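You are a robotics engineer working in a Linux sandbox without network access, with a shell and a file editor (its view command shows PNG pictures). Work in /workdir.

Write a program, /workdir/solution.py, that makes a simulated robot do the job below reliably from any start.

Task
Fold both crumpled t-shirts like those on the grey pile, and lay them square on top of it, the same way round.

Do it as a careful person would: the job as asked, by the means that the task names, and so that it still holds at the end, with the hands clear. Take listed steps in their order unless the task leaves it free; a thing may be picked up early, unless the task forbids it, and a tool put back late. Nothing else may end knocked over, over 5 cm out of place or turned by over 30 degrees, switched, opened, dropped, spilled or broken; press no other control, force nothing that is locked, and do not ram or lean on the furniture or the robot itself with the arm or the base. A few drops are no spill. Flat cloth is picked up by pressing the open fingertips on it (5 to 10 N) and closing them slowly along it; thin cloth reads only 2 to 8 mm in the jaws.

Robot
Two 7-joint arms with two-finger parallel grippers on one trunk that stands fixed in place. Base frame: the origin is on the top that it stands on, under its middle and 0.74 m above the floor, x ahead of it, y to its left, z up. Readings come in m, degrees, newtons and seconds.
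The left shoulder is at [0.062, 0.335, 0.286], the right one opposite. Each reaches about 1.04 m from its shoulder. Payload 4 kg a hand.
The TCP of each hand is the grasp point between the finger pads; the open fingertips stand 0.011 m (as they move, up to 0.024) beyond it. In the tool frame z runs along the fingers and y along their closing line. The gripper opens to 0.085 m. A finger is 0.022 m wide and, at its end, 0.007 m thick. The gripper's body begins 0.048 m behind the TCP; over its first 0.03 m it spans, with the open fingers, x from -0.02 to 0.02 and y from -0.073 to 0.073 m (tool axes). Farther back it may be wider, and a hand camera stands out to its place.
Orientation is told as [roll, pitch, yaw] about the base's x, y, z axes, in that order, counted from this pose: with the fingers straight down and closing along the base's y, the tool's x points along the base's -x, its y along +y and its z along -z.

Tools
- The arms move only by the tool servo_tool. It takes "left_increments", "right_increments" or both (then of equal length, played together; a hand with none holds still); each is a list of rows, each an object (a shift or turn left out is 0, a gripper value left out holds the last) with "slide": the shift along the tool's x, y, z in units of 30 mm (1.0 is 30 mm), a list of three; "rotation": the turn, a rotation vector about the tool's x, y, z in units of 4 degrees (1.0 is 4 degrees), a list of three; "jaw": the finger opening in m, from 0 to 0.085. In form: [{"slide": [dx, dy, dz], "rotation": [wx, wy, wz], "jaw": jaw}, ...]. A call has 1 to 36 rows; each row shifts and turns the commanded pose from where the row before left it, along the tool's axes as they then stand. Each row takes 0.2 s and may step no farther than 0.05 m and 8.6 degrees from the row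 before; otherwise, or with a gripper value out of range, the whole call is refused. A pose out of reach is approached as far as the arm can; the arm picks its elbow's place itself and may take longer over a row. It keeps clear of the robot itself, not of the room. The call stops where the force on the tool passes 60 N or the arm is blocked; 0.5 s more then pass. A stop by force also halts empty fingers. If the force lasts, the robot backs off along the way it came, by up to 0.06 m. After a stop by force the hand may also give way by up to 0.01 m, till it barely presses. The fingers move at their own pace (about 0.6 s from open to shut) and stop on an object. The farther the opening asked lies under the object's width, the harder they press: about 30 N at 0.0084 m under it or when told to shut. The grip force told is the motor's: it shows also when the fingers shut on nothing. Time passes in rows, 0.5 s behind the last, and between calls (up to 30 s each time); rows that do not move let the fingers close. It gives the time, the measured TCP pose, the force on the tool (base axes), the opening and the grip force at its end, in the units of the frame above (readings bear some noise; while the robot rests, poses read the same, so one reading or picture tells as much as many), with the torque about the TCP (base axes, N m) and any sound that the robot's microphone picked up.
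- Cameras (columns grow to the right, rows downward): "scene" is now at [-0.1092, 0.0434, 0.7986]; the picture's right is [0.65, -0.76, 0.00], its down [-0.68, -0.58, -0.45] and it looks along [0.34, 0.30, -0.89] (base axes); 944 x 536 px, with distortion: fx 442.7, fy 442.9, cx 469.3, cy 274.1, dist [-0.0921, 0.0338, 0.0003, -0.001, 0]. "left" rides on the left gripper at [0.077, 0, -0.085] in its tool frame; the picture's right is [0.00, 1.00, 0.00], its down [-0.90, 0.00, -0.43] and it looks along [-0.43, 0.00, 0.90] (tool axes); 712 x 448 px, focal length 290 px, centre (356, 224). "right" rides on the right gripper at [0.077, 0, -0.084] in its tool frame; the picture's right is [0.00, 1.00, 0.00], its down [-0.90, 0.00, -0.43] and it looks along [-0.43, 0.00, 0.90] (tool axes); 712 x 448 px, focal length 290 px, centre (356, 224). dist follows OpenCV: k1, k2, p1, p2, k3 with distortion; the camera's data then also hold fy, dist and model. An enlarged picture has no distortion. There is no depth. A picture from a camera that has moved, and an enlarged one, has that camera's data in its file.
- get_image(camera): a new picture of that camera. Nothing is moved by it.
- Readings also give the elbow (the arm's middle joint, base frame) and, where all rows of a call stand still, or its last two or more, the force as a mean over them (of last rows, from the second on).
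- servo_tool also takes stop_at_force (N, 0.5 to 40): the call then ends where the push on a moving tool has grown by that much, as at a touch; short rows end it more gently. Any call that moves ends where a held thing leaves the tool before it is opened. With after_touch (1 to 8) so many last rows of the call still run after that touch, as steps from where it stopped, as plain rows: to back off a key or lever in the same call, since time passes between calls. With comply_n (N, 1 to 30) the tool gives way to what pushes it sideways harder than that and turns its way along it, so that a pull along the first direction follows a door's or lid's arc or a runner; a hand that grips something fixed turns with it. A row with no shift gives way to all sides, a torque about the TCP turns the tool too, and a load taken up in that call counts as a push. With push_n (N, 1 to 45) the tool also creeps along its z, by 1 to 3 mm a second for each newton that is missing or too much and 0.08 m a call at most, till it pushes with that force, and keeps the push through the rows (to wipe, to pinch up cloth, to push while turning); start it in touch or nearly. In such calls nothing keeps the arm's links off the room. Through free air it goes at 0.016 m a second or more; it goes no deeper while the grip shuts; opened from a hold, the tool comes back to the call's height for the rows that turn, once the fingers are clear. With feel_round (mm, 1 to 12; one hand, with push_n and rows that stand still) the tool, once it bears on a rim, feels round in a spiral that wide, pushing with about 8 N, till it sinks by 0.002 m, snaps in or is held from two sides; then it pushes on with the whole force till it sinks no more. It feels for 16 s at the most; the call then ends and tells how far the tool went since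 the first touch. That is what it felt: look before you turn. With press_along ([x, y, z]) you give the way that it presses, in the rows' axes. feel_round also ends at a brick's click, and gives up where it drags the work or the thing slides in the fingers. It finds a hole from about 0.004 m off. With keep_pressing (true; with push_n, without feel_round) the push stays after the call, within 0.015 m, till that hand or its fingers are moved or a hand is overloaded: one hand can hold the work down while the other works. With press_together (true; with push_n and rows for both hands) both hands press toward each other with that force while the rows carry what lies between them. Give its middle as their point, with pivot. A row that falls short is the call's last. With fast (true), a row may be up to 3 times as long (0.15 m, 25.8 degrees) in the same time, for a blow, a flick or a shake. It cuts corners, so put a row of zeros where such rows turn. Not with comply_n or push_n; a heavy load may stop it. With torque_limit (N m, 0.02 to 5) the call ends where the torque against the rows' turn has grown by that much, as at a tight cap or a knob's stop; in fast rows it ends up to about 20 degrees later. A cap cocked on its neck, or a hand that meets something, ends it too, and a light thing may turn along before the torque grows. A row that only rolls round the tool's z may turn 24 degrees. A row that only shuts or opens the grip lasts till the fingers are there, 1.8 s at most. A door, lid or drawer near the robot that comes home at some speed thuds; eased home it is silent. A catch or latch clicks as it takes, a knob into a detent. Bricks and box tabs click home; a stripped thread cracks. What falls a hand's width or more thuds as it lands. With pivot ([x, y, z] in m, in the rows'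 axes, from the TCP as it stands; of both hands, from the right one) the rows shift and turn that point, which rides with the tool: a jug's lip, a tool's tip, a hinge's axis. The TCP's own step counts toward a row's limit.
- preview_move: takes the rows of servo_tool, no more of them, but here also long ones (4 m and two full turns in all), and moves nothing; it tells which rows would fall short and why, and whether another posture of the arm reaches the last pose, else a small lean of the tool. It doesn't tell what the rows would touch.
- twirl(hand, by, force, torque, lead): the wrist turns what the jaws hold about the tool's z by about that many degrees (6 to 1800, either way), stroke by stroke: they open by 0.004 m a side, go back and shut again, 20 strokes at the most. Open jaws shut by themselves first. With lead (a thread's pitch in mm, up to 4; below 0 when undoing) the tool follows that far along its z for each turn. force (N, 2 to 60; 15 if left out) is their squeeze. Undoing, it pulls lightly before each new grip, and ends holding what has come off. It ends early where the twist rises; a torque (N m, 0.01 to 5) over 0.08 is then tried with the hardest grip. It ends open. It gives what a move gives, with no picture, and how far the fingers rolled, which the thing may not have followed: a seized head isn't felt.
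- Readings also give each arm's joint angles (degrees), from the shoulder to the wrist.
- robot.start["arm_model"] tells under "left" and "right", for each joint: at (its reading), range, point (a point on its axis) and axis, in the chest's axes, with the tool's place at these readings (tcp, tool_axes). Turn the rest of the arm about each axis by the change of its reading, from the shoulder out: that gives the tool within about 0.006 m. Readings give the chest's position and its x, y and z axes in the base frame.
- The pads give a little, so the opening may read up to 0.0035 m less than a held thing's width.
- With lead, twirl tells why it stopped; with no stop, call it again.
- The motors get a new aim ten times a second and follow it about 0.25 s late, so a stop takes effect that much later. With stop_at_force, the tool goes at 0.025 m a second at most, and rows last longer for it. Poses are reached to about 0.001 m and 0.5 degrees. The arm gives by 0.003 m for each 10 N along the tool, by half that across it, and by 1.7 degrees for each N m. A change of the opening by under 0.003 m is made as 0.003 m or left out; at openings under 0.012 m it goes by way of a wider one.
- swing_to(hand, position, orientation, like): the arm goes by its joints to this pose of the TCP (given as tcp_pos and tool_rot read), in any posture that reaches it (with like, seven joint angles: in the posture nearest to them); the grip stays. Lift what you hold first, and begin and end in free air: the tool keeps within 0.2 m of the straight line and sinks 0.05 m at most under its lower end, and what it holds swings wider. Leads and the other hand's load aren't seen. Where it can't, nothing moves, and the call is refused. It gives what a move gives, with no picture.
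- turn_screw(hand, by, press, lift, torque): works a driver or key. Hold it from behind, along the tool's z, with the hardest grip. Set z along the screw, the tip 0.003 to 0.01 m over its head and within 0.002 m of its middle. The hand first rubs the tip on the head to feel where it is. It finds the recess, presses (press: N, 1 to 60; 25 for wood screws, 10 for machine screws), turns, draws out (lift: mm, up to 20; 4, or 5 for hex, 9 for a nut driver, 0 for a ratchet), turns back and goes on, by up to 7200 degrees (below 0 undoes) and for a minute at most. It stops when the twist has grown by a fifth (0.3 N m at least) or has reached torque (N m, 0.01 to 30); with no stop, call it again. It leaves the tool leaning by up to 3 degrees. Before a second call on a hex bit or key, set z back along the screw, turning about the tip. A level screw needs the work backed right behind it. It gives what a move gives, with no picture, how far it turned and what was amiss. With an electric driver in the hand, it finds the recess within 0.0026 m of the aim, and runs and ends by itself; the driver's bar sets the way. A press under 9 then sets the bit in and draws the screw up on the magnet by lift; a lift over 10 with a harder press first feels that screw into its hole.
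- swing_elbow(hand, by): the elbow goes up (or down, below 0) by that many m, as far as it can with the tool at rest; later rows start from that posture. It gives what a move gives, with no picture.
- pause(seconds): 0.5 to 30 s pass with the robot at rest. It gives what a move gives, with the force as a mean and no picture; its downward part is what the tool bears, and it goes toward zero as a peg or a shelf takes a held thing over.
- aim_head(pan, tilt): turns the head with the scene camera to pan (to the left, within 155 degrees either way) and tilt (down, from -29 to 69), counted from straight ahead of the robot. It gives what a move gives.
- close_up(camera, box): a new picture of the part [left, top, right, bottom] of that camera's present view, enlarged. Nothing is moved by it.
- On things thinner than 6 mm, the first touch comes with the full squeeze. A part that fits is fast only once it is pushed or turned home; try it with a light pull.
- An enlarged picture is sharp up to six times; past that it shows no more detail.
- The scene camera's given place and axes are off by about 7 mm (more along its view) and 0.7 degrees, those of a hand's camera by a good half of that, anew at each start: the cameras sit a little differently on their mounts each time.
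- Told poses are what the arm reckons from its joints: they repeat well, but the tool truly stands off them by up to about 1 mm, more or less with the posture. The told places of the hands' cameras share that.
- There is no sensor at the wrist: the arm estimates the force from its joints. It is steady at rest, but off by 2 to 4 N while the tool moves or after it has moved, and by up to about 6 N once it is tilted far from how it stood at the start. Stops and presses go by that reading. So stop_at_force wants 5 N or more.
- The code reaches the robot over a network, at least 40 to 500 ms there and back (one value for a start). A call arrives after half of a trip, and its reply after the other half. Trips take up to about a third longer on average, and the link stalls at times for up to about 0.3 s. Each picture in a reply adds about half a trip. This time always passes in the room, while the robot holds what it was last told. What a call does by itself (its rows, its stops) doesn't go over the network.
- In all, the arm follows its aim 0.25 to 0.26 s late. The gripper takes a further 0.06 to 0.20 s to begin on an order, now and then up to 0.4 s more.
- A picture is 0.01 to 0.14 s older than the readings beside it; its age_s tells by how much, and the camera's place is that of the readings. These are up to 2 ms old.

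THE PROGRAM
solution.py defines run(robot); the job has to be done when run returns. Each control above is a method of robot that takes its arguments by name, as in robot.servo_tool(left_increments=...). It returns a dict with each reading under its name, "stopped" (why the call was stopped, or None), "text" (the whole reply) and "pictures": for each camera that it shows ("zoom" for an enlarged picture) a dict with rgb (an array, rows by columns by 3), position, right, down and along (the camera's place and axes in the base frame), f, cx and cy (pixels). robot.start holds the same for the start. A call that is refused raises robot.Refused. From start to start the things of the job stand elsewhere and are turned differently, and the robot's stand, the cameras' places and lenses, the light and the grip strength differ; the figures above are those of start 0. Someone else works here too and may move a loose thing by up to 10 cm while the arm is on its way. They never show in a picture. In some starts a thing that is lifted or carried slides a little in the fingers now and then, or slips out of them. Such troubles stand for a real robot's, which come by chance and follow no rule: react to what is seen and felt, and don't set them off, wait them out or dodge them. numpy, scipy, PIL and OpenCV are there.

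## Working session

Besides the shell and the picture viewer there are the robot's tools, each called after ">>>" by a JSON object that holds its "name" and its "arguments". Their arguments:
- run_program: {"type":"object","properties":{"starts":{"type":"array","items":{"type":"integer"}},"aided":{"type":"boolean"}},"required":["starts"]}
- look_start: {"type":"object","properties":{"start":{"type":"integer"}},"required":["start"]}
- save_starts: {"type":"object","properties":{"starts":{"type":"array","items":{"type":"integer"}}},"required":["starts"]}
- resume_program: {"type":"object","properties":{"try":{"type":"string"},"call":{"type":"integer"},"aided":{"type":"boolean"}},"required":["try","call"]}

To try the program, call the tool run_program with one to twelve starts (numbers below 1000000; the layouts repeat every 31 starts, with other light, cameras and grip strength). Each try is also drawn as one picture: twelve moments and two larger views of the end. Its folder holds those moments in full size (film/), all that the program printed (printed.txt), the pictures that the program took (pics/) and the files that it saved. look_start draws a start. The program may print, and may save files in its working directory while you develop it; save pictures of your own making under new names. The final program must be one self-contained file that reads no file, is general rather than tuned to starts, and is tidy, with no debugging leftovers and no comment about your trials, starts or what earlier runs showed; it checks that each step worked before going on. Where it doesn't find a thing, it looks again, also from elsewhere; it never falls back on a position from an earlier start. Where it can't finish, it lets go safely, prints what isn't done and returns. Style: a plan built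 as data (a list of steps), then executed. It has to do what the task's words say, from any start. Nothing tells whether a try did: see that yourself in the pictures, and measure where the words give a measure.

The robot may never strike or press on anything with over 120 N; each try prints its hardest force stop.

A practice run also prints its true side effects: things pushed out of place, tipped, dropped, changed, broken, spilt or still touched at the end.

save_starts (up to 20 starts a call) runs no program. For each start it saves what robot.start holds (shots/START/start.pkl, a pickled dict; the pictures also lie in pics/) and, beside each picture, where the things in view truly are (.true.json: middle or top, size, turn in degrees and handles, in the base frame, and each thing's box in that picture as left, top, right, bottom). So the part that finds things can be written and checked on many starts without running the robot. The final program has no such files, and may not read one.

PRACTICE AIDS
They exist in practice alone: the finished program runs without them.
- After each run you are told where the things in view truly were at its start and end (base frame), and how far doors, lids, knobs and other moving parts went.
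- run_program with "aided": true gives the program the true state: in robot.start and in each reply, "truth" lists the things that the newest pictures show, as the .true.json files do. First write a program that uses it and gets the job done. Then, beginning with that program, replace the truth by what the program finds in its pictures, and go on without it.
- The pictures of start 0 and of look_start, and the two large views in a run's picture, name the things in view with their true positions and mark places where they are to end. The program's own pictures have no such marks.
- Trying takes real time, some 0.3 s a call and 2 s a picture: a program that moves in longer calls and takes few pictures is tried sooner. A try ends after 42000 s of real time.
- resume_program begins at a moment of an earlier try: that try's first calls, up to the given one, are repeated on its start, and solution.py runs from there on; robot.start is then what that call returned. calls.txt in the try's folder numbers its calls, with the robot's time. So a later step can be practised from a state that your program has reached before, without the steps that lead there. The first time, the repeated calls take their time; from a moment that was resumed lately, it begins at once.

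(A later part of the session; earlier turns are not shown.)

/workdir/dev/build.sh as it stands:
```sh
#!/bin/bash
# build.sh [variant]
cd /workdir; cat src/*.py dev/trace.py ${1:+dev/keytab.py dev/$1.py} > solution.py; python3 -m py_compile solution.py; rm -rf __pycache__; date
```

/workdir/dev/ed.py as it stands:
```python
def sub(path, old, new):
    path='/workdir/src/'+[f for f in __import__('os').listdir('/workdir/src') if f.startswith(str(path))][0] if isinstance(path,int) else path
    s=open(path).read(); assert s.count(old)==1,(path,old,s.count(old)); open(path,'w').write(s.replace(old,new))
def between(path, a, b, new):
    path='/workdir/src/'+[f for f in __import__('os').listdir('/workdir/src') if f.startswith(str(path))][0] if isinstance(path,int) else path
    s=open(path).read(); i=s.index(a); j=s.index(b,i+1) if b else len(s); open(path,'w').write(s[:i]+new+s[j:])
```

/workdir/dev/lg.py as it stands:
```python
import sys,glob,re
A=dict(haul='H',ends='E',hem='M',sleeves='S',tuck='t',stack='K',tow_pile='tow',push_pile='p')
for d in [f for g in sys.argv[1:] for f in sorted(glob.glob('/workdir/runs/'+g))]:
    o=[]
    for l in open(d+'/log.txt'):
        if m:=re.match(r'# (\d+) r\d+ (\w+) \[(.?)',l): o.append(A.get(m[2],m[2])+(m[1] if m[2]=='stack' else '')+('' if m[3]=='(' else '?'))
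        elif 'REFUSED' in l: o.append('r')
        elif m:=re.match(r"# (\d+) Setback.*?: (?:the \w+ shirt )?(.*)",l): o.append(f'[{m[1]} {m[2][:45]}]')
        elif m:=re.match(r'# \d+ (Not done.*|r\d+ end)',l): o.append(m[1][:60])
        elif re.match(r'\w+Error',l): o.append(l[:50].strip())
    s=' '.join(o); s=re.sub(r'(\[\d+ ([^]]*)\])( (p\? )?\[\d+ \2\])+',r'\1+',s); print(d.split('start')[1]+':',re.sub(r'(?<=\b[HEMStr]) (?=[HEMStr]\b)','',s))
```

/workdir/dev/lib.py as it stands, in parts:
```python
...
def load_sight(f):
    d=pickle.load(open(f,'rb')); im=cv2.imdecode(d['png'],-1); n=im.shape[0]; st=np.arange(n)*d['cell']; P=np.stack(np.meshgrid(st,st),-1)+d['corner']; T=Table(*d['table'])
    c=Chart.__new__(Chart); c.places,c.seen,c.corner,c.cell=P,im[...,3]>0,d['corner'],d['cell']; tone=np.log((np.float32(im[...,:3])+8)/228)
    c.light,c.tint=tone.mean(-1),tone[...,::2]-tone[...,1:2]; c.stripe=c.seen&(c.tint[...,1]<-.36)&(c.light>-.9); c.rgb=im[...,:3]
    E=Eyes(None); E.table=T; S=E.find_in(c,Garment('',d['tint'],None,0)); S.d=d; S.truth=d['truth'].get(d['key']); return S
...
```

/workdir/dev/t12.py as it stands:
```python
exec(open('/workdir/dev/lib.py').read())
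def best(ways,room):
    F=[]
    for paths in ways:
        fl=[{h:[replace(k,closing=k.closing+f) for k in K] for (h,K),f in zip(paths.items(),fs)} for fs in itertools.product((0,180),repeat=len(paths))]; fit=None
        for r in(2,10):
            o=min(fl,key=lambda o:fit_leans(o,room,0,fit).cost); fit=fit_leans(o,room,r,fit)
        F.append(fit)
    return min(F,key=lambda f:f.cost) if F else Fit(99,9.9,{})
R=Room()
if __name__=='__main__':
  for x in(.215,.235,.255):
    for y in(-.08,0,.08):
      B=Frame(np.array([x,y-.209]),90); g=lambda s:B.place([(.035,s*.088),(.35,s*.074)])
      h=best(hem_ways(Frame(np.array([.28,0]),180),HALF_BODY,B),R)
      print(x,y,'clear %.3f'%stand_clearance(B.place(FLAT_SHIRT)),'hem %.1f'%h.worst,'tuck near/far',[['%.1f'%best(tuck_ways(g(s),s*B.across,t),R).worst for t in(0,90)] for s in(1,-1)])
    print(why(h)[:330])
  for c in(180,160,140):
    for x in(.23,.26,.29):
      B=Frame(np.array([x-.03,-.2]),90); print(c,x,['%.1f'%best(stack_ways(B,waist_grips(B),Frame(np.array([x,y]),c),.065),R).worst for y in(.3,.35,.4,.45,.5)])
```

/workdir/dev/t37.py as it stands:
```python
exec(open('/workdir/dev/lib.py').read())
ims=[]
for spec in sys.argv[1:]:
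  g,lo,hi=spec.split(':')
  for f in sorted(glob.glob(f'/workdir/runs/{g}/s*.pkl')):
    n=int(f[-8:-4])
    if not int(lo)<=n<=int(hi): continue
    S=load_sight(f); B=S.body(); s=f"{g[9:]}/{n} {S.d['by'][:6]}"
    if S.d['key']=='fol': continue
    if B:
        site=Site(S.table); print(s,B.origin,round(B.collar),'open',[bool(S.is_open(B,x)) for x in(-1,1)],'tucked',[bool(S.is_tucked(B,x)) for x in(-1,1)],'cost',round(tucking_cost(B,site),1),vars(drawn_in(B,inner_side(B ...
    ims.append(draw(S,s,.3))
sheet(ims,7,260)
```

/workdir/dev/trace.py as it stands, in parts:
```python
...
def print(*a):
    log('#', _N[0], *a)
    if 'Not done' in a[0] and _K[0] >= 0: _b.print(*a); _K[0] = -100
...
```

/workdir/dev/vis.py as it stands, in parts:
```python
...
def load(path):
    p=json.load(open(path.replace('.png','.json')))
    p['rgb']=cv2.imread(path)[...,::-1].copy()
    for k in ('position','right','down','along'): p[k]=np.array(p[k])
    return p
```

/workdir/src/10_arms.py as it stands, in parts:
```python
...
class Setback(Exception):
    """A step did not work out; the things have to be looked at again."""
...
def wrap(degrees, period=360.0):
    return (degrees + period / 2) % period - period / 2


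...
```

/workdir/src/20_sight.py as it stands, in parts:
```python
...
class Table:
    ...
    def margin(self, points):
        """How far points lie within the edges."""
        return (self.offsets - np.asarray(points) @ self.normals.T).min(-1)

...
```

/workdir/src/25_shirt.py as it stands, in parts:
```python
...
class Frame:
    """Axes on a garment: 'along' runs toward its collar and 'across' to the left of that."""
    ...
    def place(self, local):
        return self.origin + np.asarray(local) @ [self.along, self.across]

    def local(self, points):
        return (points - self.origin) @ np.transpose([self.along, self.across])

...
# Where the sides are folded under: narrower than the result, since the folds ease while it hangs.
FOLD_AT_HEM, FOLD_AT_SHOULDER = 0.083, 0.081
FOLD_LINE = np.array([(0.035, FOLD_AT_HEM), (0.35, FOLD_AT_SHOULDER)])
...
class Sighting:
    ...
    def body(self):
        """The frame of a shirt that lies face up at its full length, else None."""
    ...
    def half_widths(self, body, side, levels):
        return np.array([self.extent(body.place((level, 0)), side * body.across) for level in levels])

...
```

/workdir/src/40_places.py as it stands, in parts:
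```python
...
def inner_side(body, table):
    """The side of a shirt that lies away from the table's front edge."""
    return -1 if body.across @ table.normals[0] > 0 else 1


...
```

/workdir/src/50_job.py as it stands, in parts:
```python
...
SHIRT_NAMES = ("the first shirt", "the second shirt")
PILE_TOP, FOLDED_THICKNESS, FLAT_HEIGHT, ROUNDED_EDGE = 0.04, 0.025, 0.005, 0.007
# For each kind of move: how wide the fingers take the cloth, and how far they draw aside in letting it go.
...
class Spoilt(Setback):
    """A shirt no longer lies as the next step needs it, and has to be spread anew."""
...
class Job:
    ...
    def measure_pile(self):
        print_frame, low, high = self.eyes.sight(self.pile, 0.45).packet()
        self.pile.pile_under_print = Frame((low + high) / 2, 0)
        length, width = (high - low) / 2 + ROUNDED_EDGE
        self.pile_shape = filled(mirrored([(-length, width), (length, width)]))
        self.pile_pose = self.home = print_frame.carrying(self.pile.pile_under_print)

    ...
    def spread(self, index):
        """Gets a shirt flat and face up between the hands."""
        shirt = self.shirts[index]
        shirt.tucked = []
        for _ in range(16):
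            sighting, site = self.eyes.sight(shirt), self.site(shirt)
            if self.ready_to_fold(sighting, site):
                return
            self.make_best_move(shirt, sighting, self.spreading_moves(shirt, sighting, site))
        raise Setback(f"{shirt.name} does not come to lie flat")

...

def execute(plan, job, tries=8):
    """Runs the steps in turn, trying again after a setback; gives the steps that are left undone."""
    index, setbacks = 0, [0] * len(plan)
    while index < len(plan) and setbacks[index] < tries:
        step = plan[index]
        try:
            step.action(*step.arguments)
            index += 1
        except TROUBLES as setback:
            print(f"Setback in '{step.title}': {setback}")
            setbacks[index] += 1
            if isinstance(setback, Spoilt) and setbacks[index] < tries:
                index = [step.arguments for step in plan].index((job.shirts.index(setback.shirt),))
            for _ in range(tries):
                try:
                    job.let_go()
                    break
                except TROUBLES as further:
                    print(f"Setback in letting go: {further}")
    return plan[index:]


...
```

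```bash
cd /workdir && export OMP_NUM_THREADS=1 && cat > dev/t44.py <<'EOF'
exec(open('/workdir/dev/lib.py').read())
import re
for d in sorted(glob.glob('/workdir/runs/'+sys.argv[1])):
    fs=sorted(glob.glob(d+'/s*.pkl')); by=[pickle.load(open(f,'rb'))['by'] for f in fs]
    for i,b in enumerate(by):
        if b!='inspect': continue
        t=[load_sight(f) for f in [f for f,b in zip(fs[:i],by) if b=='tuck_sides'][-3:]]; B=[s.body() for s in t]
        sd=inner_side(B[0],t[0].table); w=lambda k,s,l=(.26,.29,.32,.35):round(1000*np.median(t[k].half_widths(B[k],s,l)))
        S=load_sight(fs[i]); G=S.d['truth'].get('top',S.d['truth']['fol']); P=Frame(np.array(G['centre'][:2]),G['yaw']+90)
        print(d[-3:],S.d['key'],'edge%4d'%(1000*t[0].table.margin(B[0].place((.32,-sd*.215)))),'first',w(1,sd),w(2,sd),'second',w(2,-sd),'hem',w(2,sd,(.05,.08)),w(2,-sd,(.05,.08)),'pack',round(1000*np.ptp(P.local(S.outline)[:,1])),'turn',round(wrap(P.collar-B[2].collar)))
EOF
python3 dev/t44.py '041*'
```

```text
106 tea edge -69 first 76 70 second 84 hem 86 87 pack 188 turn 92
106 red edge -69 first 76 62 second 94 hem 84 82 pack 184 turn 89
123 tea edge -18 first 78 69 second 86 hem 82 83 pack 184 turn -73
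130 tea edge-107 first 86 66 second 89 hem 76 76 pack 181 turn 94
162 tea edge-122 first 85 75 second 82 hem 81 82 pack 196 turn 93
162 red edge-131 first 86 78 second 86 hem 82 84 pack 194 turn 93
t45 tea edge  11 first 83 81 second 78 hem 82 82 pack 180 turn 79
t45 red edge  32 first 86 87 second 84 hem 86 86 pack 188 turn 72
t52 tea edge  -6 first 82 82 second 80 hem 84 84 pack 198 turn 78
t52 red edge   6 first 80 78 second 79 hem 87 86 pack 179 turn 79
t63 tea edge 153 first 84 90 second 80 hem 85 87 pack 209 turn 46
t63 red edge 147 first 82 82 second 81 hem 85 86 pack 197 turn 48
t70 tea edge  -3 first 80 76 second 82 hem 83 84 pack 194 turn 77
t70 red edge -20 first 80 84 second 82 hem 87 85 pack 208 turn 79
t74 tea edge 158 first 85 87 second 83 hem 84 84 pack 214 turn 46
t74 red edge 161 first 82 84 second 84 hem 84 86 pack 187 turn 47
t84 tea edge -86 first 81 87 second 78 hem 82 82 pack 189 turn 89
t84 red edge -95 first 76 75 second 82 hem 81 80 pack 193 turn 96
t91 tea edge 152 first 81 84 second 80 hem 85 87 pack 189 turn 47
t91 red edge   8 first 83 82 second 78 hem 90 90 pack 177 turn -74
t98 tea edge 115 first 84 86 second 82 hem 85 88 pack 208 turn 55
t98 red edge 151 first 85 88 second 79 hem 87 88 pack 193 turn 46
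```

```bash
cd /workdir && export OMP_NUM_THREADS=1 && cat > /tmp/e1.py <<'EOF'
exec(open('dev/ed.py').read())
sub(25,"FOLD_AT_HEM, FOLD_AT_SHOULDER = 0.083, 0.081","FOLD_AT_HEM, FOLD_AT_SHOULDER = 0.082, 0.0795")
sub(50,"PILE_TOP, FOLDED_THICKNESS, FLAT_HEIGHT, ROUNDED_EDGE = 0.04, 0.025, 0.005, 0.007","PILE_TOP, FOLDED_THICKNESS, FLAT_HEIGHT = 0.04, 0.025, 0.005\nROUNDED_EDGES = (0.007, 0.0035)  # how far the pile's ends and sides reach beyond what shows of its top")
sub(50,"/ 2 + ROUNDED_EDGE\n","/ 2 + ROUNDED_EDGES\n")
sub(50,'''def execute(plan, job, tries=8):
    """Runs the steps in turn, trying again after a setback; gives the steps that are left undone."""
    index, setbacks = 0, [0] * len(plan)
    while index < len(plan) and setbacks[index] < tries:''','''def execute(plan, job, patience=14):
    """Runs the steps in turn, trying again after a setback; gives the steps that are left undone."""
    index, setbacks = 0, [0] * len(plan)
    while index < len(plan) and setbacks[index] < patience:''')
sub(50,'''            setbacks[index] += 1
            if isinstance(setback, Spoilt) and setbacks[index] < tries:''','''            setbacks[index] += 2 if isinstance(setback, Spoilt) else 1
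            if isinstance(setback, Spoilt) and setbacks[index] < patience:''')
sub(50,"for _ in range(tries):","for _ in range(patience):")
sub(50,'''raise Setback(f"{shirt.name} does not come to lie flat")''','''raise Spoilt(shirt, "does not come to lie flat")''')
EOF
python3 /tmp/e1.py; (Q=1 python3 dev/mock.py 6,10,26,0 > /tmp/m1.txt 2>&1 &  Q=1 python3 dev/mock.py 7,4,9,13 1 > /tmp/m2.txt 2>&1; wait); cat /tmp/m1.txt /tmp/m2.txt
```

```text
6 124s 285  -0.257 right 3 slee END
10 125s 297  -0.224 right 3 slee END
26 96s 264 ends 3/0.3~r g30 r0.31 | slee 9/0.6~r g121 r0.34 | hem 6/0.7~r c210[0.32 0.06] | ends 3/0.4~r g-45 r0.31 -0.102 right 3 hem  END
0 127s 291  -0.087 right 3 stac END
7 48s 282  -0.091 right 3 stac END
4 96s 269 ends 3/0.3~r g30 r0.31 | ends 3/0.4~r g-45 r0.31 | slee 8/0.5~r g120 r0.34 -0.034 right 3 ends END
9 91s 273  -0.136 right 3 hem  END
13 158s 286  -0.147 right 3 slee END
```

```bash
cd /workdir && cp -r src bak/src_044 && dev/build.sh
```

```text
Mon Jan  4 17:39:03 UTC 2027
```

>>> {"name": "run_program", "arguments": {"starts": [154,89,80,90,129,161,193,72,64,66,71,88]}}

```text
start 154: the program ran to its end; ended at 1004 s after 342 calls; force stops 0; side effects: none; picture: runs/044_start154/film.png
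truly, at the start (base frame, m): red t-shirt middle [0.216, -0.677, 0.026], its own corners (two of the hem, then the upper outer ends) [[0.197, -0.678, 0.001], [0.251, -0.718, 0.001], [0.285, -0.743, 0.005], [0.127, -0.634, 0.001]], the middle of its top edge [0.261, -0.783, 0.001], 24% lying open; teal t-shirt middle [0.285, -0.056, 0.026], its own corners (two of the hem, then the upper outer ends) [[0.297, -0.07, 0.001], [0.297, -0.003, 0.001], [0.296, 0.039, 0.005], [0.305, -0.153, 0.001]], the middle of its top edge [0.343, 0.044, 0.001], 24% lying open
truly, at the end (base frame, m): red t-shirt middle [0.293, 0.223, 0.079], its own corners (two of the hem, then the upper outer ends) [[0.221, 0.173, 0.059], [0.213, 0.257, 0.062], [0.238, 0.228, 0.07], [0.231, 0.245, 0.086]], the middle of its top edge [0.185, 0.23, 0.049], 28% lying open; teal t-shirt middle [0.294, 0.226, 0.056], its own corners (two of the hem, then the upper outer ends) [[0.237, 0.178, 0.046], [0.223, 0.259, 0.044], [0.226, 0.206, 0.042], [0.227, 0.248, 0.053]], the middle of its top edge [0.195, 0.225, 0.056], 27% lying open; folded grey t-shirt middle [0.279, 0.225, 0.031], turned 91.0 degrees; folded grey t-shirt middle [0.28, 0.233, 0.01], turned 89.0 degrees

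start 89: the simulator could not run this start; take another

start 80: the simulator could not run this start; take another

start 90: the program ran to its end; ended at 1139 s after 386 calls; force stops 0; side effects: none; picture: runs/044_start90/film.png
truly, at the start (base frame, m): red t-shirt middle [0.274, -0.689, 0.026], its own corners (two of the hem, then the upper outer ends) [[0.256, -0.686, 0.001], [0.299, -0.737, 0.001], [0.327, -0.769, 0.005], [0.197, -0.628, 0.001]], the middle of its top edge [0.294, -0.803, 0.001], 24% lying open; teal t-shirt middle [0.356, -0.112, 0.026], its own corners (two of the hem, then the upper outer ends) [[0.369, -0.125, 0.001], [0.362, -0.058, 0.001], [0.357, -0.016, 0.005], [0.386, -0.206, 0.001]], the middle of its top edge [0.403, -0.006, 0.001], 24% lying open; folded grey t-shirt middle [0.329, 0.175, 0.031], turned 91.0 degrees; folded grey t-shirt middle [0.33, 0.184, 0.01], turned 89.0 degrees
truly, at the end (base frame, m): red t-shirt middle [0.339, 0.178, 0.082], its own corners (two of the hem, then the upper outer ends) [[0.259, 0.145, 0.067], [0.256, 0.208, 0.068], [0.29, 0.154, 0.072], [0.31, 0.205, 0.101]], the middle of its top edge [0.232, 0.185, 0.058], 25% lying open; teal t-shirt middle [0.341, 0.177, 0.056], its own corners (two of the hem, then the upper outer ends) [[0.289, 0.127, 0.048], [0.291, 0.217, 0.056], [0.27, 0.202, 0.043], [0.279, 0.185, 0.045]], the middle of its top edge [0.223, 0.196, 0.047], 28% lying open; folded grey t-shirt middle [0.329, 0.175, 0.031], turned 91.0 degrees; folded grey t-shirt middle [0.33, 0.184, 0.01], turned 89.0 degrees

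start 129: the program ran to its end; ended at 1904 s after 650 calls; force stops 0; side effects: none; picture: runs/044_start129/film.png
truly, at the start (base frame, m): red t-shirt middle [0.274, 0.08, 0.026], its own corners (two of the hem, then the upper outer ends) [[0.268, 0.098, 0.001], [0.243, 0.036, 0.001], [0.227, -0.003, 0.005], [0.293, 0.177, 0.001]], the middle of its top edge [0.182, 0.01, 0.001], 24% lying open; teal t-shirt middle [0.7, 0.428, 0.026], its own corners (two of the hem, then the upper outer ends) [[0.696, 0.41, 0.001], [0.747, 0.453, 0.001], [0.779, 0.48, 0.005], [0.638, 0.351, 0.001]], the middle of its top edge [0.813, 0.447, 0.001], 24% lying open
truly, at the end (base frame, m): red t-shirt middle [0.932, 0.666, 0.08], its own corners (two of the hem, then the upper outer ends) [[0.843, 0.682, 0.064], [0.916, 0.743, 0.073], [0.892, 0.677, 0.089], [0.911, 0.72, 0.071]], the middle of its top edge [0.856, 0.754, 0.049], 27% lying open; teal t-shirt middle [0.935, 0.665, 0.054], its own corners (two of the hem, then the upper outer ends) [[0.845, 0.709, 0.043], [0.928, 0.753, 0.046], [0.894, 0.699, 0.056], [0.901, 0.706, 0.047]], the middle of its top edge [0.863, 0.733, 0.062], 26% lying open

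start 161: the simulator could not run this start; take another

start 193: the simulator could not run this start; take another

start 72: the simulator could not run this start; take another

start 64: the program ran to its end; ended at 1028 s after 347 calls; force stops 0; side effects: none; picture: runs/044_start64/film.png
truly, at the start (base frame, m): red t-shirt middle [0.297, -0.478, 0.026], its own corners (two of the hem, then the upper outer ends) [[0.281, -0.468, 0.001], [0.303, -0.531, 0.001], [0.317, -0.571, 0.005], [0.247, -0.392, 0.001]], the middle of its top edge [0.275, -0.591, 0.001], 24% lying open; teal t-shirt middle [0.326, 0.178, 0.026], its own corners (two of the hem, then the upper outer ends) [[0.334, 0.16, 0.001], [0.35, 0.225, 0.001], [0.36, 0.266, 0.005], [0.322, 0.079, 0.001]], the middle of its top edge [0.406, 0.26, 0.001], 24% lying open
truly, at the end (base frame, m): red t-shirt middle [0.347, 0.475, 0.079], its own corners (two of the hem, then the upper outer ends) [[0.252, 0.427, 0.065], [0.286, 0.496, 0.068], [0.308, 0.485, 0.083], [0.292, 0.441, 0.08]], the middle of its top edge [0.246, 0.459, 0.052], 24% lying open; teal t-shirt middle [0.344, 0.474, 0.053], its own corners (two of the hem, then the upper outer ends) [[0.269, 0.419, 0.047], [0.257, 0.523, 0.046], [0.268, 0.444, 0.043], [0.317, 0.449, 0.05]], the middle of its top edge [0.229, 0.466, 0.043], 28% lying open; folded grey t-shirt middle [0.33, 0.475, 0.031], turned 91.0 degrees; folded grey t-shirt middle [0.33, 0.482, 0.01], turned 89.0 degrees

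start 66: the program ran to its end; ended at 1373 s after 479 calls; force stops 0; side effects: none; picture: runs/044_start66/film.png
truly, at the start (base frame, m): red t-shirt middle [0.24, 0.069, 0.026], its own corners (two of the hem, then the upper outer ends) [[0.237, 0.087, 0.001], [0.204, 0.029, 0.001], [0.184, -0.008, 0.005], [0.271, 0.163, 0.001]], the middle of its top edge [0.14, 0.011, 0.001], 24% lying open; teal t-shirt middle [0.697, 0.493, 0.026], its own corners (two of the hem, then the upper outer ends) [[0.699, 0.474, 0.001], [0.735, 0.531, 0.001], [0.757, 0.566, 0.005], [0.661, 0.401, 0.001]], the middle of its top edge [0.799, 0.545, 0.001], 24% lying open
truly, at the end (base frame, m): red t-shirt middle [0.935, 0.657, 0.08], its own corners (two of the hem, then the upper outer ends) [[0.848, 0.681, 0.062], [0.9, 0.739, 0.061], [0.897, 0.73, 0.072], [0.921, 0.694, 0.102]], the middle of its top edge [0.863, 0.73, 0.054], 26% lying open; teal t-shirt middle [0.937, 0.654, 0.054], its own corners (two of the hem, then the upper outer ends) [[0.861, 0.672, 0.056], [0.921, 0.738, 0.048], [0.888, 0.694, 0.05], [0.887, 0.675, 0.047]], the middle of its top edge [0.853, 0.728, 0.043], 28% lying open

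start 71: the program ran to its end; ended at 1055 s after 357 calls; force stops 0; side effects: none; picture: runs/044_start71/film.png
truly, at the start (base frame, m): red t-shirt middle [0.235, -0.049, 0.026], its own corners (two of the hem, then the upper outer ends) [[0.23, -0.031, 0.001], [0.202, -0.092, 0.001], [0.185, -0.13, 0.005], [0.257, 0.047, 0.001]], the middle of its top edge [0.14, -0.115, 0.001], 24% lying open; teal t-shirt middle [0.604, 0.386, 0.026], its own corners (two of the hem, then the upper outer ends) [[0.608, 0.368, 0.001], [0.636, 0.429, 0.001], [0.652, 0.468, 0.005], [0.582, 0.29, 0.001]], the middle of its top edge [0.697, 0.453, 0.001], 24% lying open; folded grey t-shirt middle [0.816, 0.563, 0.031], turned 46.0 degrees
truly, at the end (base frame, m): red t-shirt middle [0.823, 0.556, 0.082], its own corners (two of the hem, then the upper outer ends) [[0.764, 0.582, 0.071], [0.809, 0.642, 0.075], [0.808, 0.571, 0.087], [0.779, 0.584, 0.074]], the middle of its top edge [0.752, 0.646, 0.053], 27% lying open; teal t-shirt middle [0.828, 0.549, 0.055], its own corners (two of the hem, then the upper outer ends) [[0.763, 0.562, 0.047], [0.813, 0.609, 0.044], [0.81, 0.62, 0.043], [0.806, 0.59, 0.045]], the middle of its top edge [0.751, 0.63, 0.056], 27% lying open

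start 88: the program ran to its end; ended at 960 s after 352 calls; force stops 0; side effects: none; picture: runs/044_start88/film.png
truly, at the start (base frame, m): red t-shirt middle [0.172, -0.012, 0.026], its own corners (two of the hem, then the upper outer ends) [[0.158, 0.001, 0.001], [0.168, -0.066, 0.001], [0.175, -0.107, 0.005], [0.137, 0.081, 0.001]], the middle of its top edge [0.13, -0.119, 0.001], 24% lying open; teal t-shirt middle [0.638, 0.375, 0.026], its own corners (two of the hem, then the upper outer ends) [[0.637, 0.356, 0.001], [0.682, 0.406, 0.001], [0.709, 0.438, 0.005], [0.589, 0.289, 0.001]], the middle of its top edge [0.748, 0.411, 0.001], 24% lying open
truly, at the end (base frame, m): red t-shirt middle [0.853, 0.589, 0.08], its own corners (two of the hem, then the upper outer ends) [[0.773, 0.615, 0.065], [0.821, 0.659, 0.07], [0.833, 0.631, 0.083], [0.81, 0.612, 0.075]], the middle of its top edge [0.774, 0.675, 0.06], 27% lying open; teal t-shirt middle [0.858, 0.584, 0.054], its own corners (two of the hem, then the upper outer ends) [[0.783, 0.607, 0.047], [0.836, 0.664, 0.046], [0.824, 0.631, 0.046], [0.825, 0.616, 0.046]], the middle of its top edge [0.775, 0.656, 0.054], 28% lying open
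```

```bash
cd /workdir; export OMP_NUM_THREADS=1; python3 dev/lg.py '044*' | cut -c1-900
```

```text
129: HHEEMtt [169 has a side that does not lie as it should] EHHEEMtt tow tow p tow K370 HEEHEEMSMtt K609 p p r7467 end
154: HEMtt K141 HEMSMtt K310 r5031 end
161: HrHEMSrMtt tow tow K217 [234 sticks out at a side] H [249 stopped in row 14 (left hand): the held thing] HHEEHEHEHEMSMtt K534 [579 is nowhere to be seen]+
193: HrHE [76 seems to have been moved] EMSEEHHEHEEMSMtt tow tow K436 HrEMHEH
64: HEMtt tow K155 HEMSMtt K316 p r4885 end
66: HHEMtt tow tow tow K194 EHEMEEMSMtt K438 p p r6471 end
71: HHHEMtt tow tow K194 EEMtt K318 p p r4987 end
72: HrHEMSMtt [180 has a side that does not lie as it should] EHEHEMSrMtt tow tow K404 HrEHEH [501 the fingers did not catch the cloth] H [514 stopped in row 14 (right hand): the held thin] HEEEMt
80: HEMtt K144 HEHEEEMtt K348 [369 sticks out at a side] HEHEEMtt K535 [552 stopped in row 26 (left hand): the arm was bl] [568 has come unfolded] HE
88: HHEMtt tow tow K186 EEMtt K313 p p r4600 end
89: HEMtt K140 [154 stopped in row 3 (left hand): the arm was blo] [179 has come unfolded] HHEEHHEEEHEMtt K442 HEMSMtt [596 has a side that does not lie as it should] EH
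90: HEHEEMtt K189 HEMS [272 the arms find no way to make the move] SMtt K360 r5351 end
```

```bash
cd /workdir; for s in 89 80 161 193 72; do echo "== $s"; ls runs/044_start$s | grep -v "^s0" | tr '\n' ' '; tail -2 runs/044_start$s/log.txt | cut -c1-200; done; free -m; df -h /workdir /tmp | cat; du -sh runs; ps aux --sort=-%cpu | head -5 | cut -c1-200
```

```text
== 89
log.txt pics printed.txt solution.py [620] swing_t r2/7522 t1758.1  l0: [0.5  0.33 0.3 ] F[ 2 -1  0] w0.0851 q[ 0 18  0 82  0 80  0]
[621] servo_t r0/7522 t1759.2  r1: [ 0.5  -0.33  0.3 ] F[1 0 0] w0.0347 q[-1 18 -1 82  0 80  0]
== 80
log.txt pics printed.txt solution.py [593] get_ima r1/7504 tNone 
[594] servo_t r2/7506 t1657.5  l4: [0.228 0.12  0.028] F[ 2 -1 -1] w0.0357 q[ 51  26  -1 137   3  18 -60] r4: [ 0.271 -0.312  0.028] F[-1  0  1] w0.0353 q[  5  28   0 137   0  27   0]
== 161
log.txt pics printed.txt solution.py [700] servo_t r1/7521 t2196.1  l1: [-0.15   0.594  0.48 ] F[0 0 1] w0.0853 q[-118   -1   18   72   -7  102   44] r1: [ 0.501 -0.33   0.3  ] F[ 0 -2  1] w0.026 q[ 0 18  1 82  0 80  0]
[701] swing_t r3/7523 t2202.4  l0: [0.5   0.329 0.299] F[-3 -1  2] w0.0853 q[ 0 18  0 82  0 80  0]
== 193
log.txt pics printed.txt solution.py [555] servo_t r25/7489 t1566.3  r14: [0.098 0.201 0.026] F[-2  0  0] w0.0045 q[ 78  49   1  84 -17  52 -61]
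[556] servo_t r24/7514 t1570.8  r16: [0.209 0.249 0.557] F[-1 -3  1] w0.0045 q[ 63  15   6  56 -34  77 -61]
== 72
log.txt pics printed.txt solution.py [626] get_ima r1/7525 tNone 
[627] get_ima r1/7525 tNone 
               total        used        free      shared  buff/cache   available
Mem:            3984         309        3735          13         128        3675
Swap:              0           0           0
Filesystem      Size  Used Avail Use% Mounted on
/dev/vda        252G  7.4G   74G   9% /
/dev/vda        252G  7.4G   74G   9% /
5.0G	runs
USER       PID %CPU %MEM    VSZ   RSS TTY      STAT START   TIME COMMAND
root      7262  0.5  0.0      0     0 ?        I    16:53   0:58 [kdamond.0]
root         1  0.3  0.3  66444 14024 ?        S<Ll Jan03   5:00 /process_api --firecracker-init --addr 0.0.0.0:2024 --max-ws-buffer-size 32768 --block-local-connections --log-vsock-port 5002 --contro
root      8376  0.0  0.0      0     0 ?        I    19:43   0:00 [kworker/1:1-events]
```

```bash
cd /workdir && f() { sed -n "/^# $2 r/,/^\[$3\]/p" runs/044_start$1/log.txt | grep "servo\|swing_e" | tail -n +3 | sed 's/; the commanded pose is now the measured one//; s/ r[0-9]*: \[.*//' | cut -c1-220; }; f 89 140 156; echo; f 89 442 464; echo; f 80 535 554; echo; f 80 348 366; echo;  f 90 360 382
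```

```text
[149] servo_t r208/1850 t455.6  l14: [ 0.292 -0.186  0.028] F[ 1  1 -1] w0.0079 q[  81   48    4   89   28   42 -101]
[150] servo_t r96/1946 t459.8  l16: [ 0.24  -0.027  0.309] F[ 2 -1  0] w0.0076 q[ 64  -5   5 112  -7  50 -24]
[151] servo_t r27/1973 t461.1  l2: [0.228 0.026 0.309] F[ 1 -3 -1] w0.0076 q[ 82 -10  36 116 -18  58   5]
[152] swing_e r23/1996 t462.1  l0: [0.228 0.026 0.309] F[ 1 -3 -1] w0.0076 q[ 82 -10  36 116 -18  57   5]
[153] swing_e r24/2020 t463.1  l0: [0.228 0.026 0.309] F[ 1 -3 -1] w0.0076 q[ 82 -10  36 116 -18  57   5]
[154] servo_t r28/2048 t464.7 stopped in row 3 (left hand): the arm was blocked (upper arm on something outside) l3: [0.215 0.098 0.301] F[0 1 0] w0.0076 q[ 84 -17  52 121 -20  65  34]
[155] servo_t r18/2066 t465.8 
[156] servo_t r12/2078 t466.7  l1: [0.214 0.098 0.301] F[0 2 0] w0.0076 q[ 84 -17  52 121 -20  65  34]

[451] servo_t r46/5959 t1263.2  l14: [ 0.3   -0.205  0.027] F[-1  0 -1] w0.0059 q[ 80  48   5  90  28  36 -86]
[452] servo_t r35/5994 t1267.0  l15: [ 0.254 -0.056  0.309] F[2 0 0] w0.0056 q[ 54  -2  -2 112 -13  44 -12]
[453] servo_t r12/6007 t1268.4  l3: [0.236 0.015 0.309] F[ 0 -2  1] w0.0056 q[ 60  -8  21 118 -28  55  24]
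[454] servo_t r15/6021 t1270.0  l3: [0.22  0.086 0.309] F[ 0 -1  1] w0.0056 q[ 56  -8  36 120 -32  72  54]
[455] swing_e r7/6029 t1271.0  l0: [0.22  0.086 0.309] F[ 0 -1  1] w0.0056 q[ 56  -8  36 120 -32  72  54]
[456] swing_e r7/6036 t1272.0  l0: [0.22  0.086 0.309] F[ 0 -1  1] w0.0056 q[ 56  -8  36 120 -32  72  54]
[457] servo_t r20/6056 t1274.4  l5: [0.196 0.196 0.31 ] F[-1 -1  0] w0.0052 q[ 55 -12  49 120 -20  86  81]
[458] swing_e r14/6070 t1276.2  l0: [0.196 0.196 0.309] F[-1 -1  0] w0.0052 q[ 32  -9  32 119 -23  88  87]
[459] swing_e r7/6078 t1277.1  l0: [0.196 0.197 0.309] F[-1 -1  1] w0.0052 q[ 32  -9  32 119 -23  88  87]
[460] servo_t r65/6143 t1283.4  l27: [0.42  0.228 0.061] F[-1  0  1] w0.0049 q[ 18  35  31 119 -53  53 140]
[461] servo_t r23/6166 t1286.7  l7: [0.432 0.228 0.11 ] F[ 1  0 -3] w0.0256 q[ 21  30  35 114 -47  60 131]
[462] servo_t r1/6166 t1288.1  l3: [0.421 0.228 0.221] F[0 0 0] w0.0256 q[ 24  16  38 109 -36  70 117]
[464] servo_t r1/6170 t1296.5 

[544] servo_t r228/7022 t1534.0  l14: [ 0.291 -0.114  0.027] F[ 2  0 -2] w0.0057 q[ 79  38  10 114  33  14 -74]
[545] servo_t r25/7046 t1537.3  l13: [ 0.266 -0.029  0.334] F[ 2  0 -2] w0.0053 q[ 64  -7  13 111 -15  49  -4]
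[546] servo_t r15/7062 t1539.4  l3: [0.248 0.053 0.334] F[ 2 -2 -2] w0.0053 q[ 65 -13  31 117 -26  61  28]
[547] swing_e r6/7068 t1540.3  l0: [0.248 0.053 0.334] F[ 2 -2 -2] w0.0053 q[ 65 -13  31 117 -26  61  27]
[548] swing_e r6/7074 t1541.3  l0: [0.248 0.053 0.334] F[ 3 -2 -2] w0.0053 q[ 65 -13  31 117 -26  61  27]
[549] servo_t r9/7082 t1542.6  l3: [0.228 0.135 0.334] F[ 3 -1 -2] w0.0053 q[ 66 -16  48 117 -24  76  49]
[550] swing_e r11/7093 t1544.1  l0: [0.229 0.134 0.333] F[ 3 -1 -2] w0.0053 q[ 66 -16  48 117 -24  76  49]
[551] swing_e r11/7104 t1545.7  l0: [0.229 0.134 0.334] F[ 3 -1 -2] w0.0053 q[ 65 -16  48 117 -24  76  50]
[552] servo_t r58/7163 t1552.3 stopped in row 26 (left hand): the arm was blocked (upper arm on something outside) l33: [0.319 0.325 0.151] F[ 1 -2 -2] w0.0053 q[105 -31 105 124  14  56  79]
[553] servo_t r19/7182 t1554.2 
[554] servo_t r9/7191 t1555.0  l1: [0.319 0.325 0.16 ] F[ 1  0 -2] w0.0053 q[104 -30 104 124  13  57  79]

[357] servo_t r135/5170 t1038.6  l14: [ 0.297 -0.098  0.028] F[ 0  0 -2] w0.004 q[ 75  37  10 118  28  10 -60]
[358] servo_t r45/5215 t1042.1  l12: [ 0.278 -0.042  0.335] F[ 2  0 -2] w0.004 q[ 48  -4  -2 108 -16  49   0]
[359] servo_t r26/5242 t1044.1  l3: [0.259 0.037 0.334] F[ 2 -1 -1] w0.004 q[ 48 -10  16 115 -29  61  31]
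[360] servo_t r17/5258 t1045.4  l3: [0.24  0.116 0.334] F[ 2 -1 -1] w0.004 q[ 44 -10  30 117 -31  77  56]
[361] swing_e r15/5273 t1046.4  l0: [0.239 0.116 0.334] F[ 2 -1 -2] w0.004 q[ 44 -10  30 117 -31  77  56]
[362] swing_e r16/5289 t1047.3  l0: [0.239 0.116 0.334] F[ 2 -1 -1] w0.004 q[ 44 -10  30 117 -31  77  56]
[363] servo_t r139/5428 t1055.6  l34: [0.42  0.327 0.085] F[1 0 0] w0.004 q[ 20  36  52 117 -50  63 150]
[364] servo_t r49/5478 t1058.2  l7: [0.432 0.328 0.135] F[ 2  0 -2] w0.026 q[ 23  32  55 111 -44  70 142]
[365] servo_t r9/5487 t1060.2  l3: [0.421 0.327 0.245] F[ 2 -1 -2] w0.026 q[ 31  19  62 105 -33  79 129]

[369] servo_t r142/5057 t1097.7  l14: [ 0.294 -0.186  0.028] F[ 0  0 -2] w0.0079 q[ 81  48   5  90  28  40 -96]
[370] servo_t r58/5115 t1101.7  l17: [ 0.241 -0.019  0.335] F[ 2 -1  1] w0.0079 q[ 65  -6   9 108 -10  56 -16]
[371] servo_t r18/5133 t1103.0  l3: [0.225 0.051 0.335] F[ 0 -1  0] w0.0079 q[ 76 -14  37 116 -22  64  19]
[372] swing_e r25/5159 t1105.0  l0: [0.226 0.051 0.335] F[-1  1 -1] w0.0079 q[ 41 -10  10 115 -30  68  29]
[373] servo_t r16/5175 t1106.4  l3: [0.211 0.123 0.335] F[ 0 -2  0] w0.0079 q[ 36  -8  24 116 -31  84  60]
[374] servo_t r112/5287 t1113.0  l30: [0.419 0.23  0.085] F[-2 -3  0] w0.0079 q[ 20  35  37 116 -50  62 138]
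[375] servo_t r48/5335 t1115.4  l7: [0.431 0.23  0.135] F[ 1 -1 -1] w0.0259 q[ 23  30  40 111 -45  68 131]
[376] servo_t r2/5337 t1117.0  l3: [0.419 0.23  0.246] F[ 0 -1  0] w0.0259 q[ 28  17  44 105 -36  78 118]
[378] servo_t r2/5342 t1125.1 
```

```bash
cd /workdir && export OMP_NUM_THREADS=1; dmesg 2>/dev/null | grep -i "oom\|killed" | tail -3 | cut -c1-200; sed -n '/^# 534 r/,/^# 579/p' runs/044_start161/log.txt | grep "servo\|sight\|^#" | cut -c1-200 | head -16; sed -i 's/sheet(ims,7,260)/sheet(ims,8,225)/' dev/t37.py; python3 dev/t37.py 044_start129:136:170 044_start72:147:181 044_start89:563:597 044_start161:213:235 044_start161:524:580 044_start80:344:370 | cut -c1-90
```

```text
# 534 r7021 stack [('lr', 12.2, 0.5)]
[536] servo_t r1/7024 t1748.7  l1: [0.5  0.33 0.3 ] F[0 0 2] w0.0551 q[-1 18 -1 82  0 80  0] r1: [ 0.5  -0.33  0.3 ] F[ 0  0 -1] w0.0551 q[ 0 18  0 82  0 80  0]
[542] servo_t r2/7032 t1762.4  l4: [0.271 0.014 0.028] F[ 0 -2  0] w0.0551 q[ 42  42  -2 104 -18  51 -32] r4: [0.187 0.01  0.028] F[ 1 -1  0] w0.0551 q[  94   34    8  127   44   24 -127]
[543] servo_t r106/7139 t1772.9  l14: [0.271 0.014 0.027] F[ 2 -4 -1] w0.0065 q[ 42  42  -2 104 -18  51 -32] r14: [0.187 0.01  0.028] F[ 0 -2 -1] w0.0039 q[  94   34    8  128   44   23 -127]
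[544] servo_t r68/7206 t1781.0  l36: [0.135 0.566 0.292] F[ 0 -1  0] w0.0052 q[-40  12  55 101 -14  95   6] r36: [0.138 0.471 0.292] F[-2  2  1] w0.0039 q[ 67  55 -25  34  -6  65  16]
[545] servo_t r55/7262 t1786.3  l22: [0.364 0.574 0.061] F[-1 -2  1] w0.0052 q[-30  47  39  98 -42  75  -4] r22: [0.366 0.479 0.06 ] F[-3  2  0] w0.0039 q[ 65  70 -11  37   8  42  22]
[546] servo_t r27/7289 t1789.1  l7: [0.376 0.575 0.111] F[0 1 0] w0.0265 q[-29  43  40  94 -39  81  -9] r7: [0.378 0.479 0.11 ] F[-1  0 -2] w0.026 q[ 64  68 -12  32   7  49  23]
[547] servo_t r2/7291 t1791.4  l3: [0.364 0.574 0.22 ] F[ 0  1 -2] w0.0265 q[-27  34  44  87 -33  94 -16] r3: [0.367 0.479 0.219] F[-2  3 -1] w0.026 q[69 58 -6 37 12 50 17]
[549] servo_t r1/7294 t1797.6  l1: [0.364 0.574 0.22 ] F[ 0  1 -2] w0.0853 q[-27  34  44  87 -33  94 -16]
  sight tea [0.28  0.518] 0 None
# 579 Setback in 'spread the second shirt': the second shirt is nowhere to be seen
129/137 tuck_s [ 0.245 -0.154] 86 open [True, True] tucked [False, False] cost 1.7 {'origi
129/153 tuck_s [ 0.233 -0.153] 85 open [True, False] tucked [False, True] cost 1.9 {'origi
72/148 tuck_s [ 0.232 -0.182] 88 open [True, True] tucked [False, False] cost 1.7 {'origin
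72/164 tuck_s [ 0.22 -0.18] 88 open [True, False] tucked [False, True] cost 1.9 {'origin':
89/564 tuck_s [0.334 0.01 ] -92 open [True, True] tucked [False, False] cost 7.0 {'origin'
89/580 tuck_s [0.321 0.01 ] -92 open [False, True] tucked [True, False] cost 11.3 {'origin
161/214 stack [ 0.223 -0.182] 86 open [False, False] tucked [True, True] cost 1.7 {'origin
161/531 stack [ 0.242 -0.177] 93 open [False, False] tucked [True, True] cost 1.8 {'origin
80/345 stack [0.444 0.028] -126 open [False, False] tucked [True, True] cost 1.9 {'origin'
```

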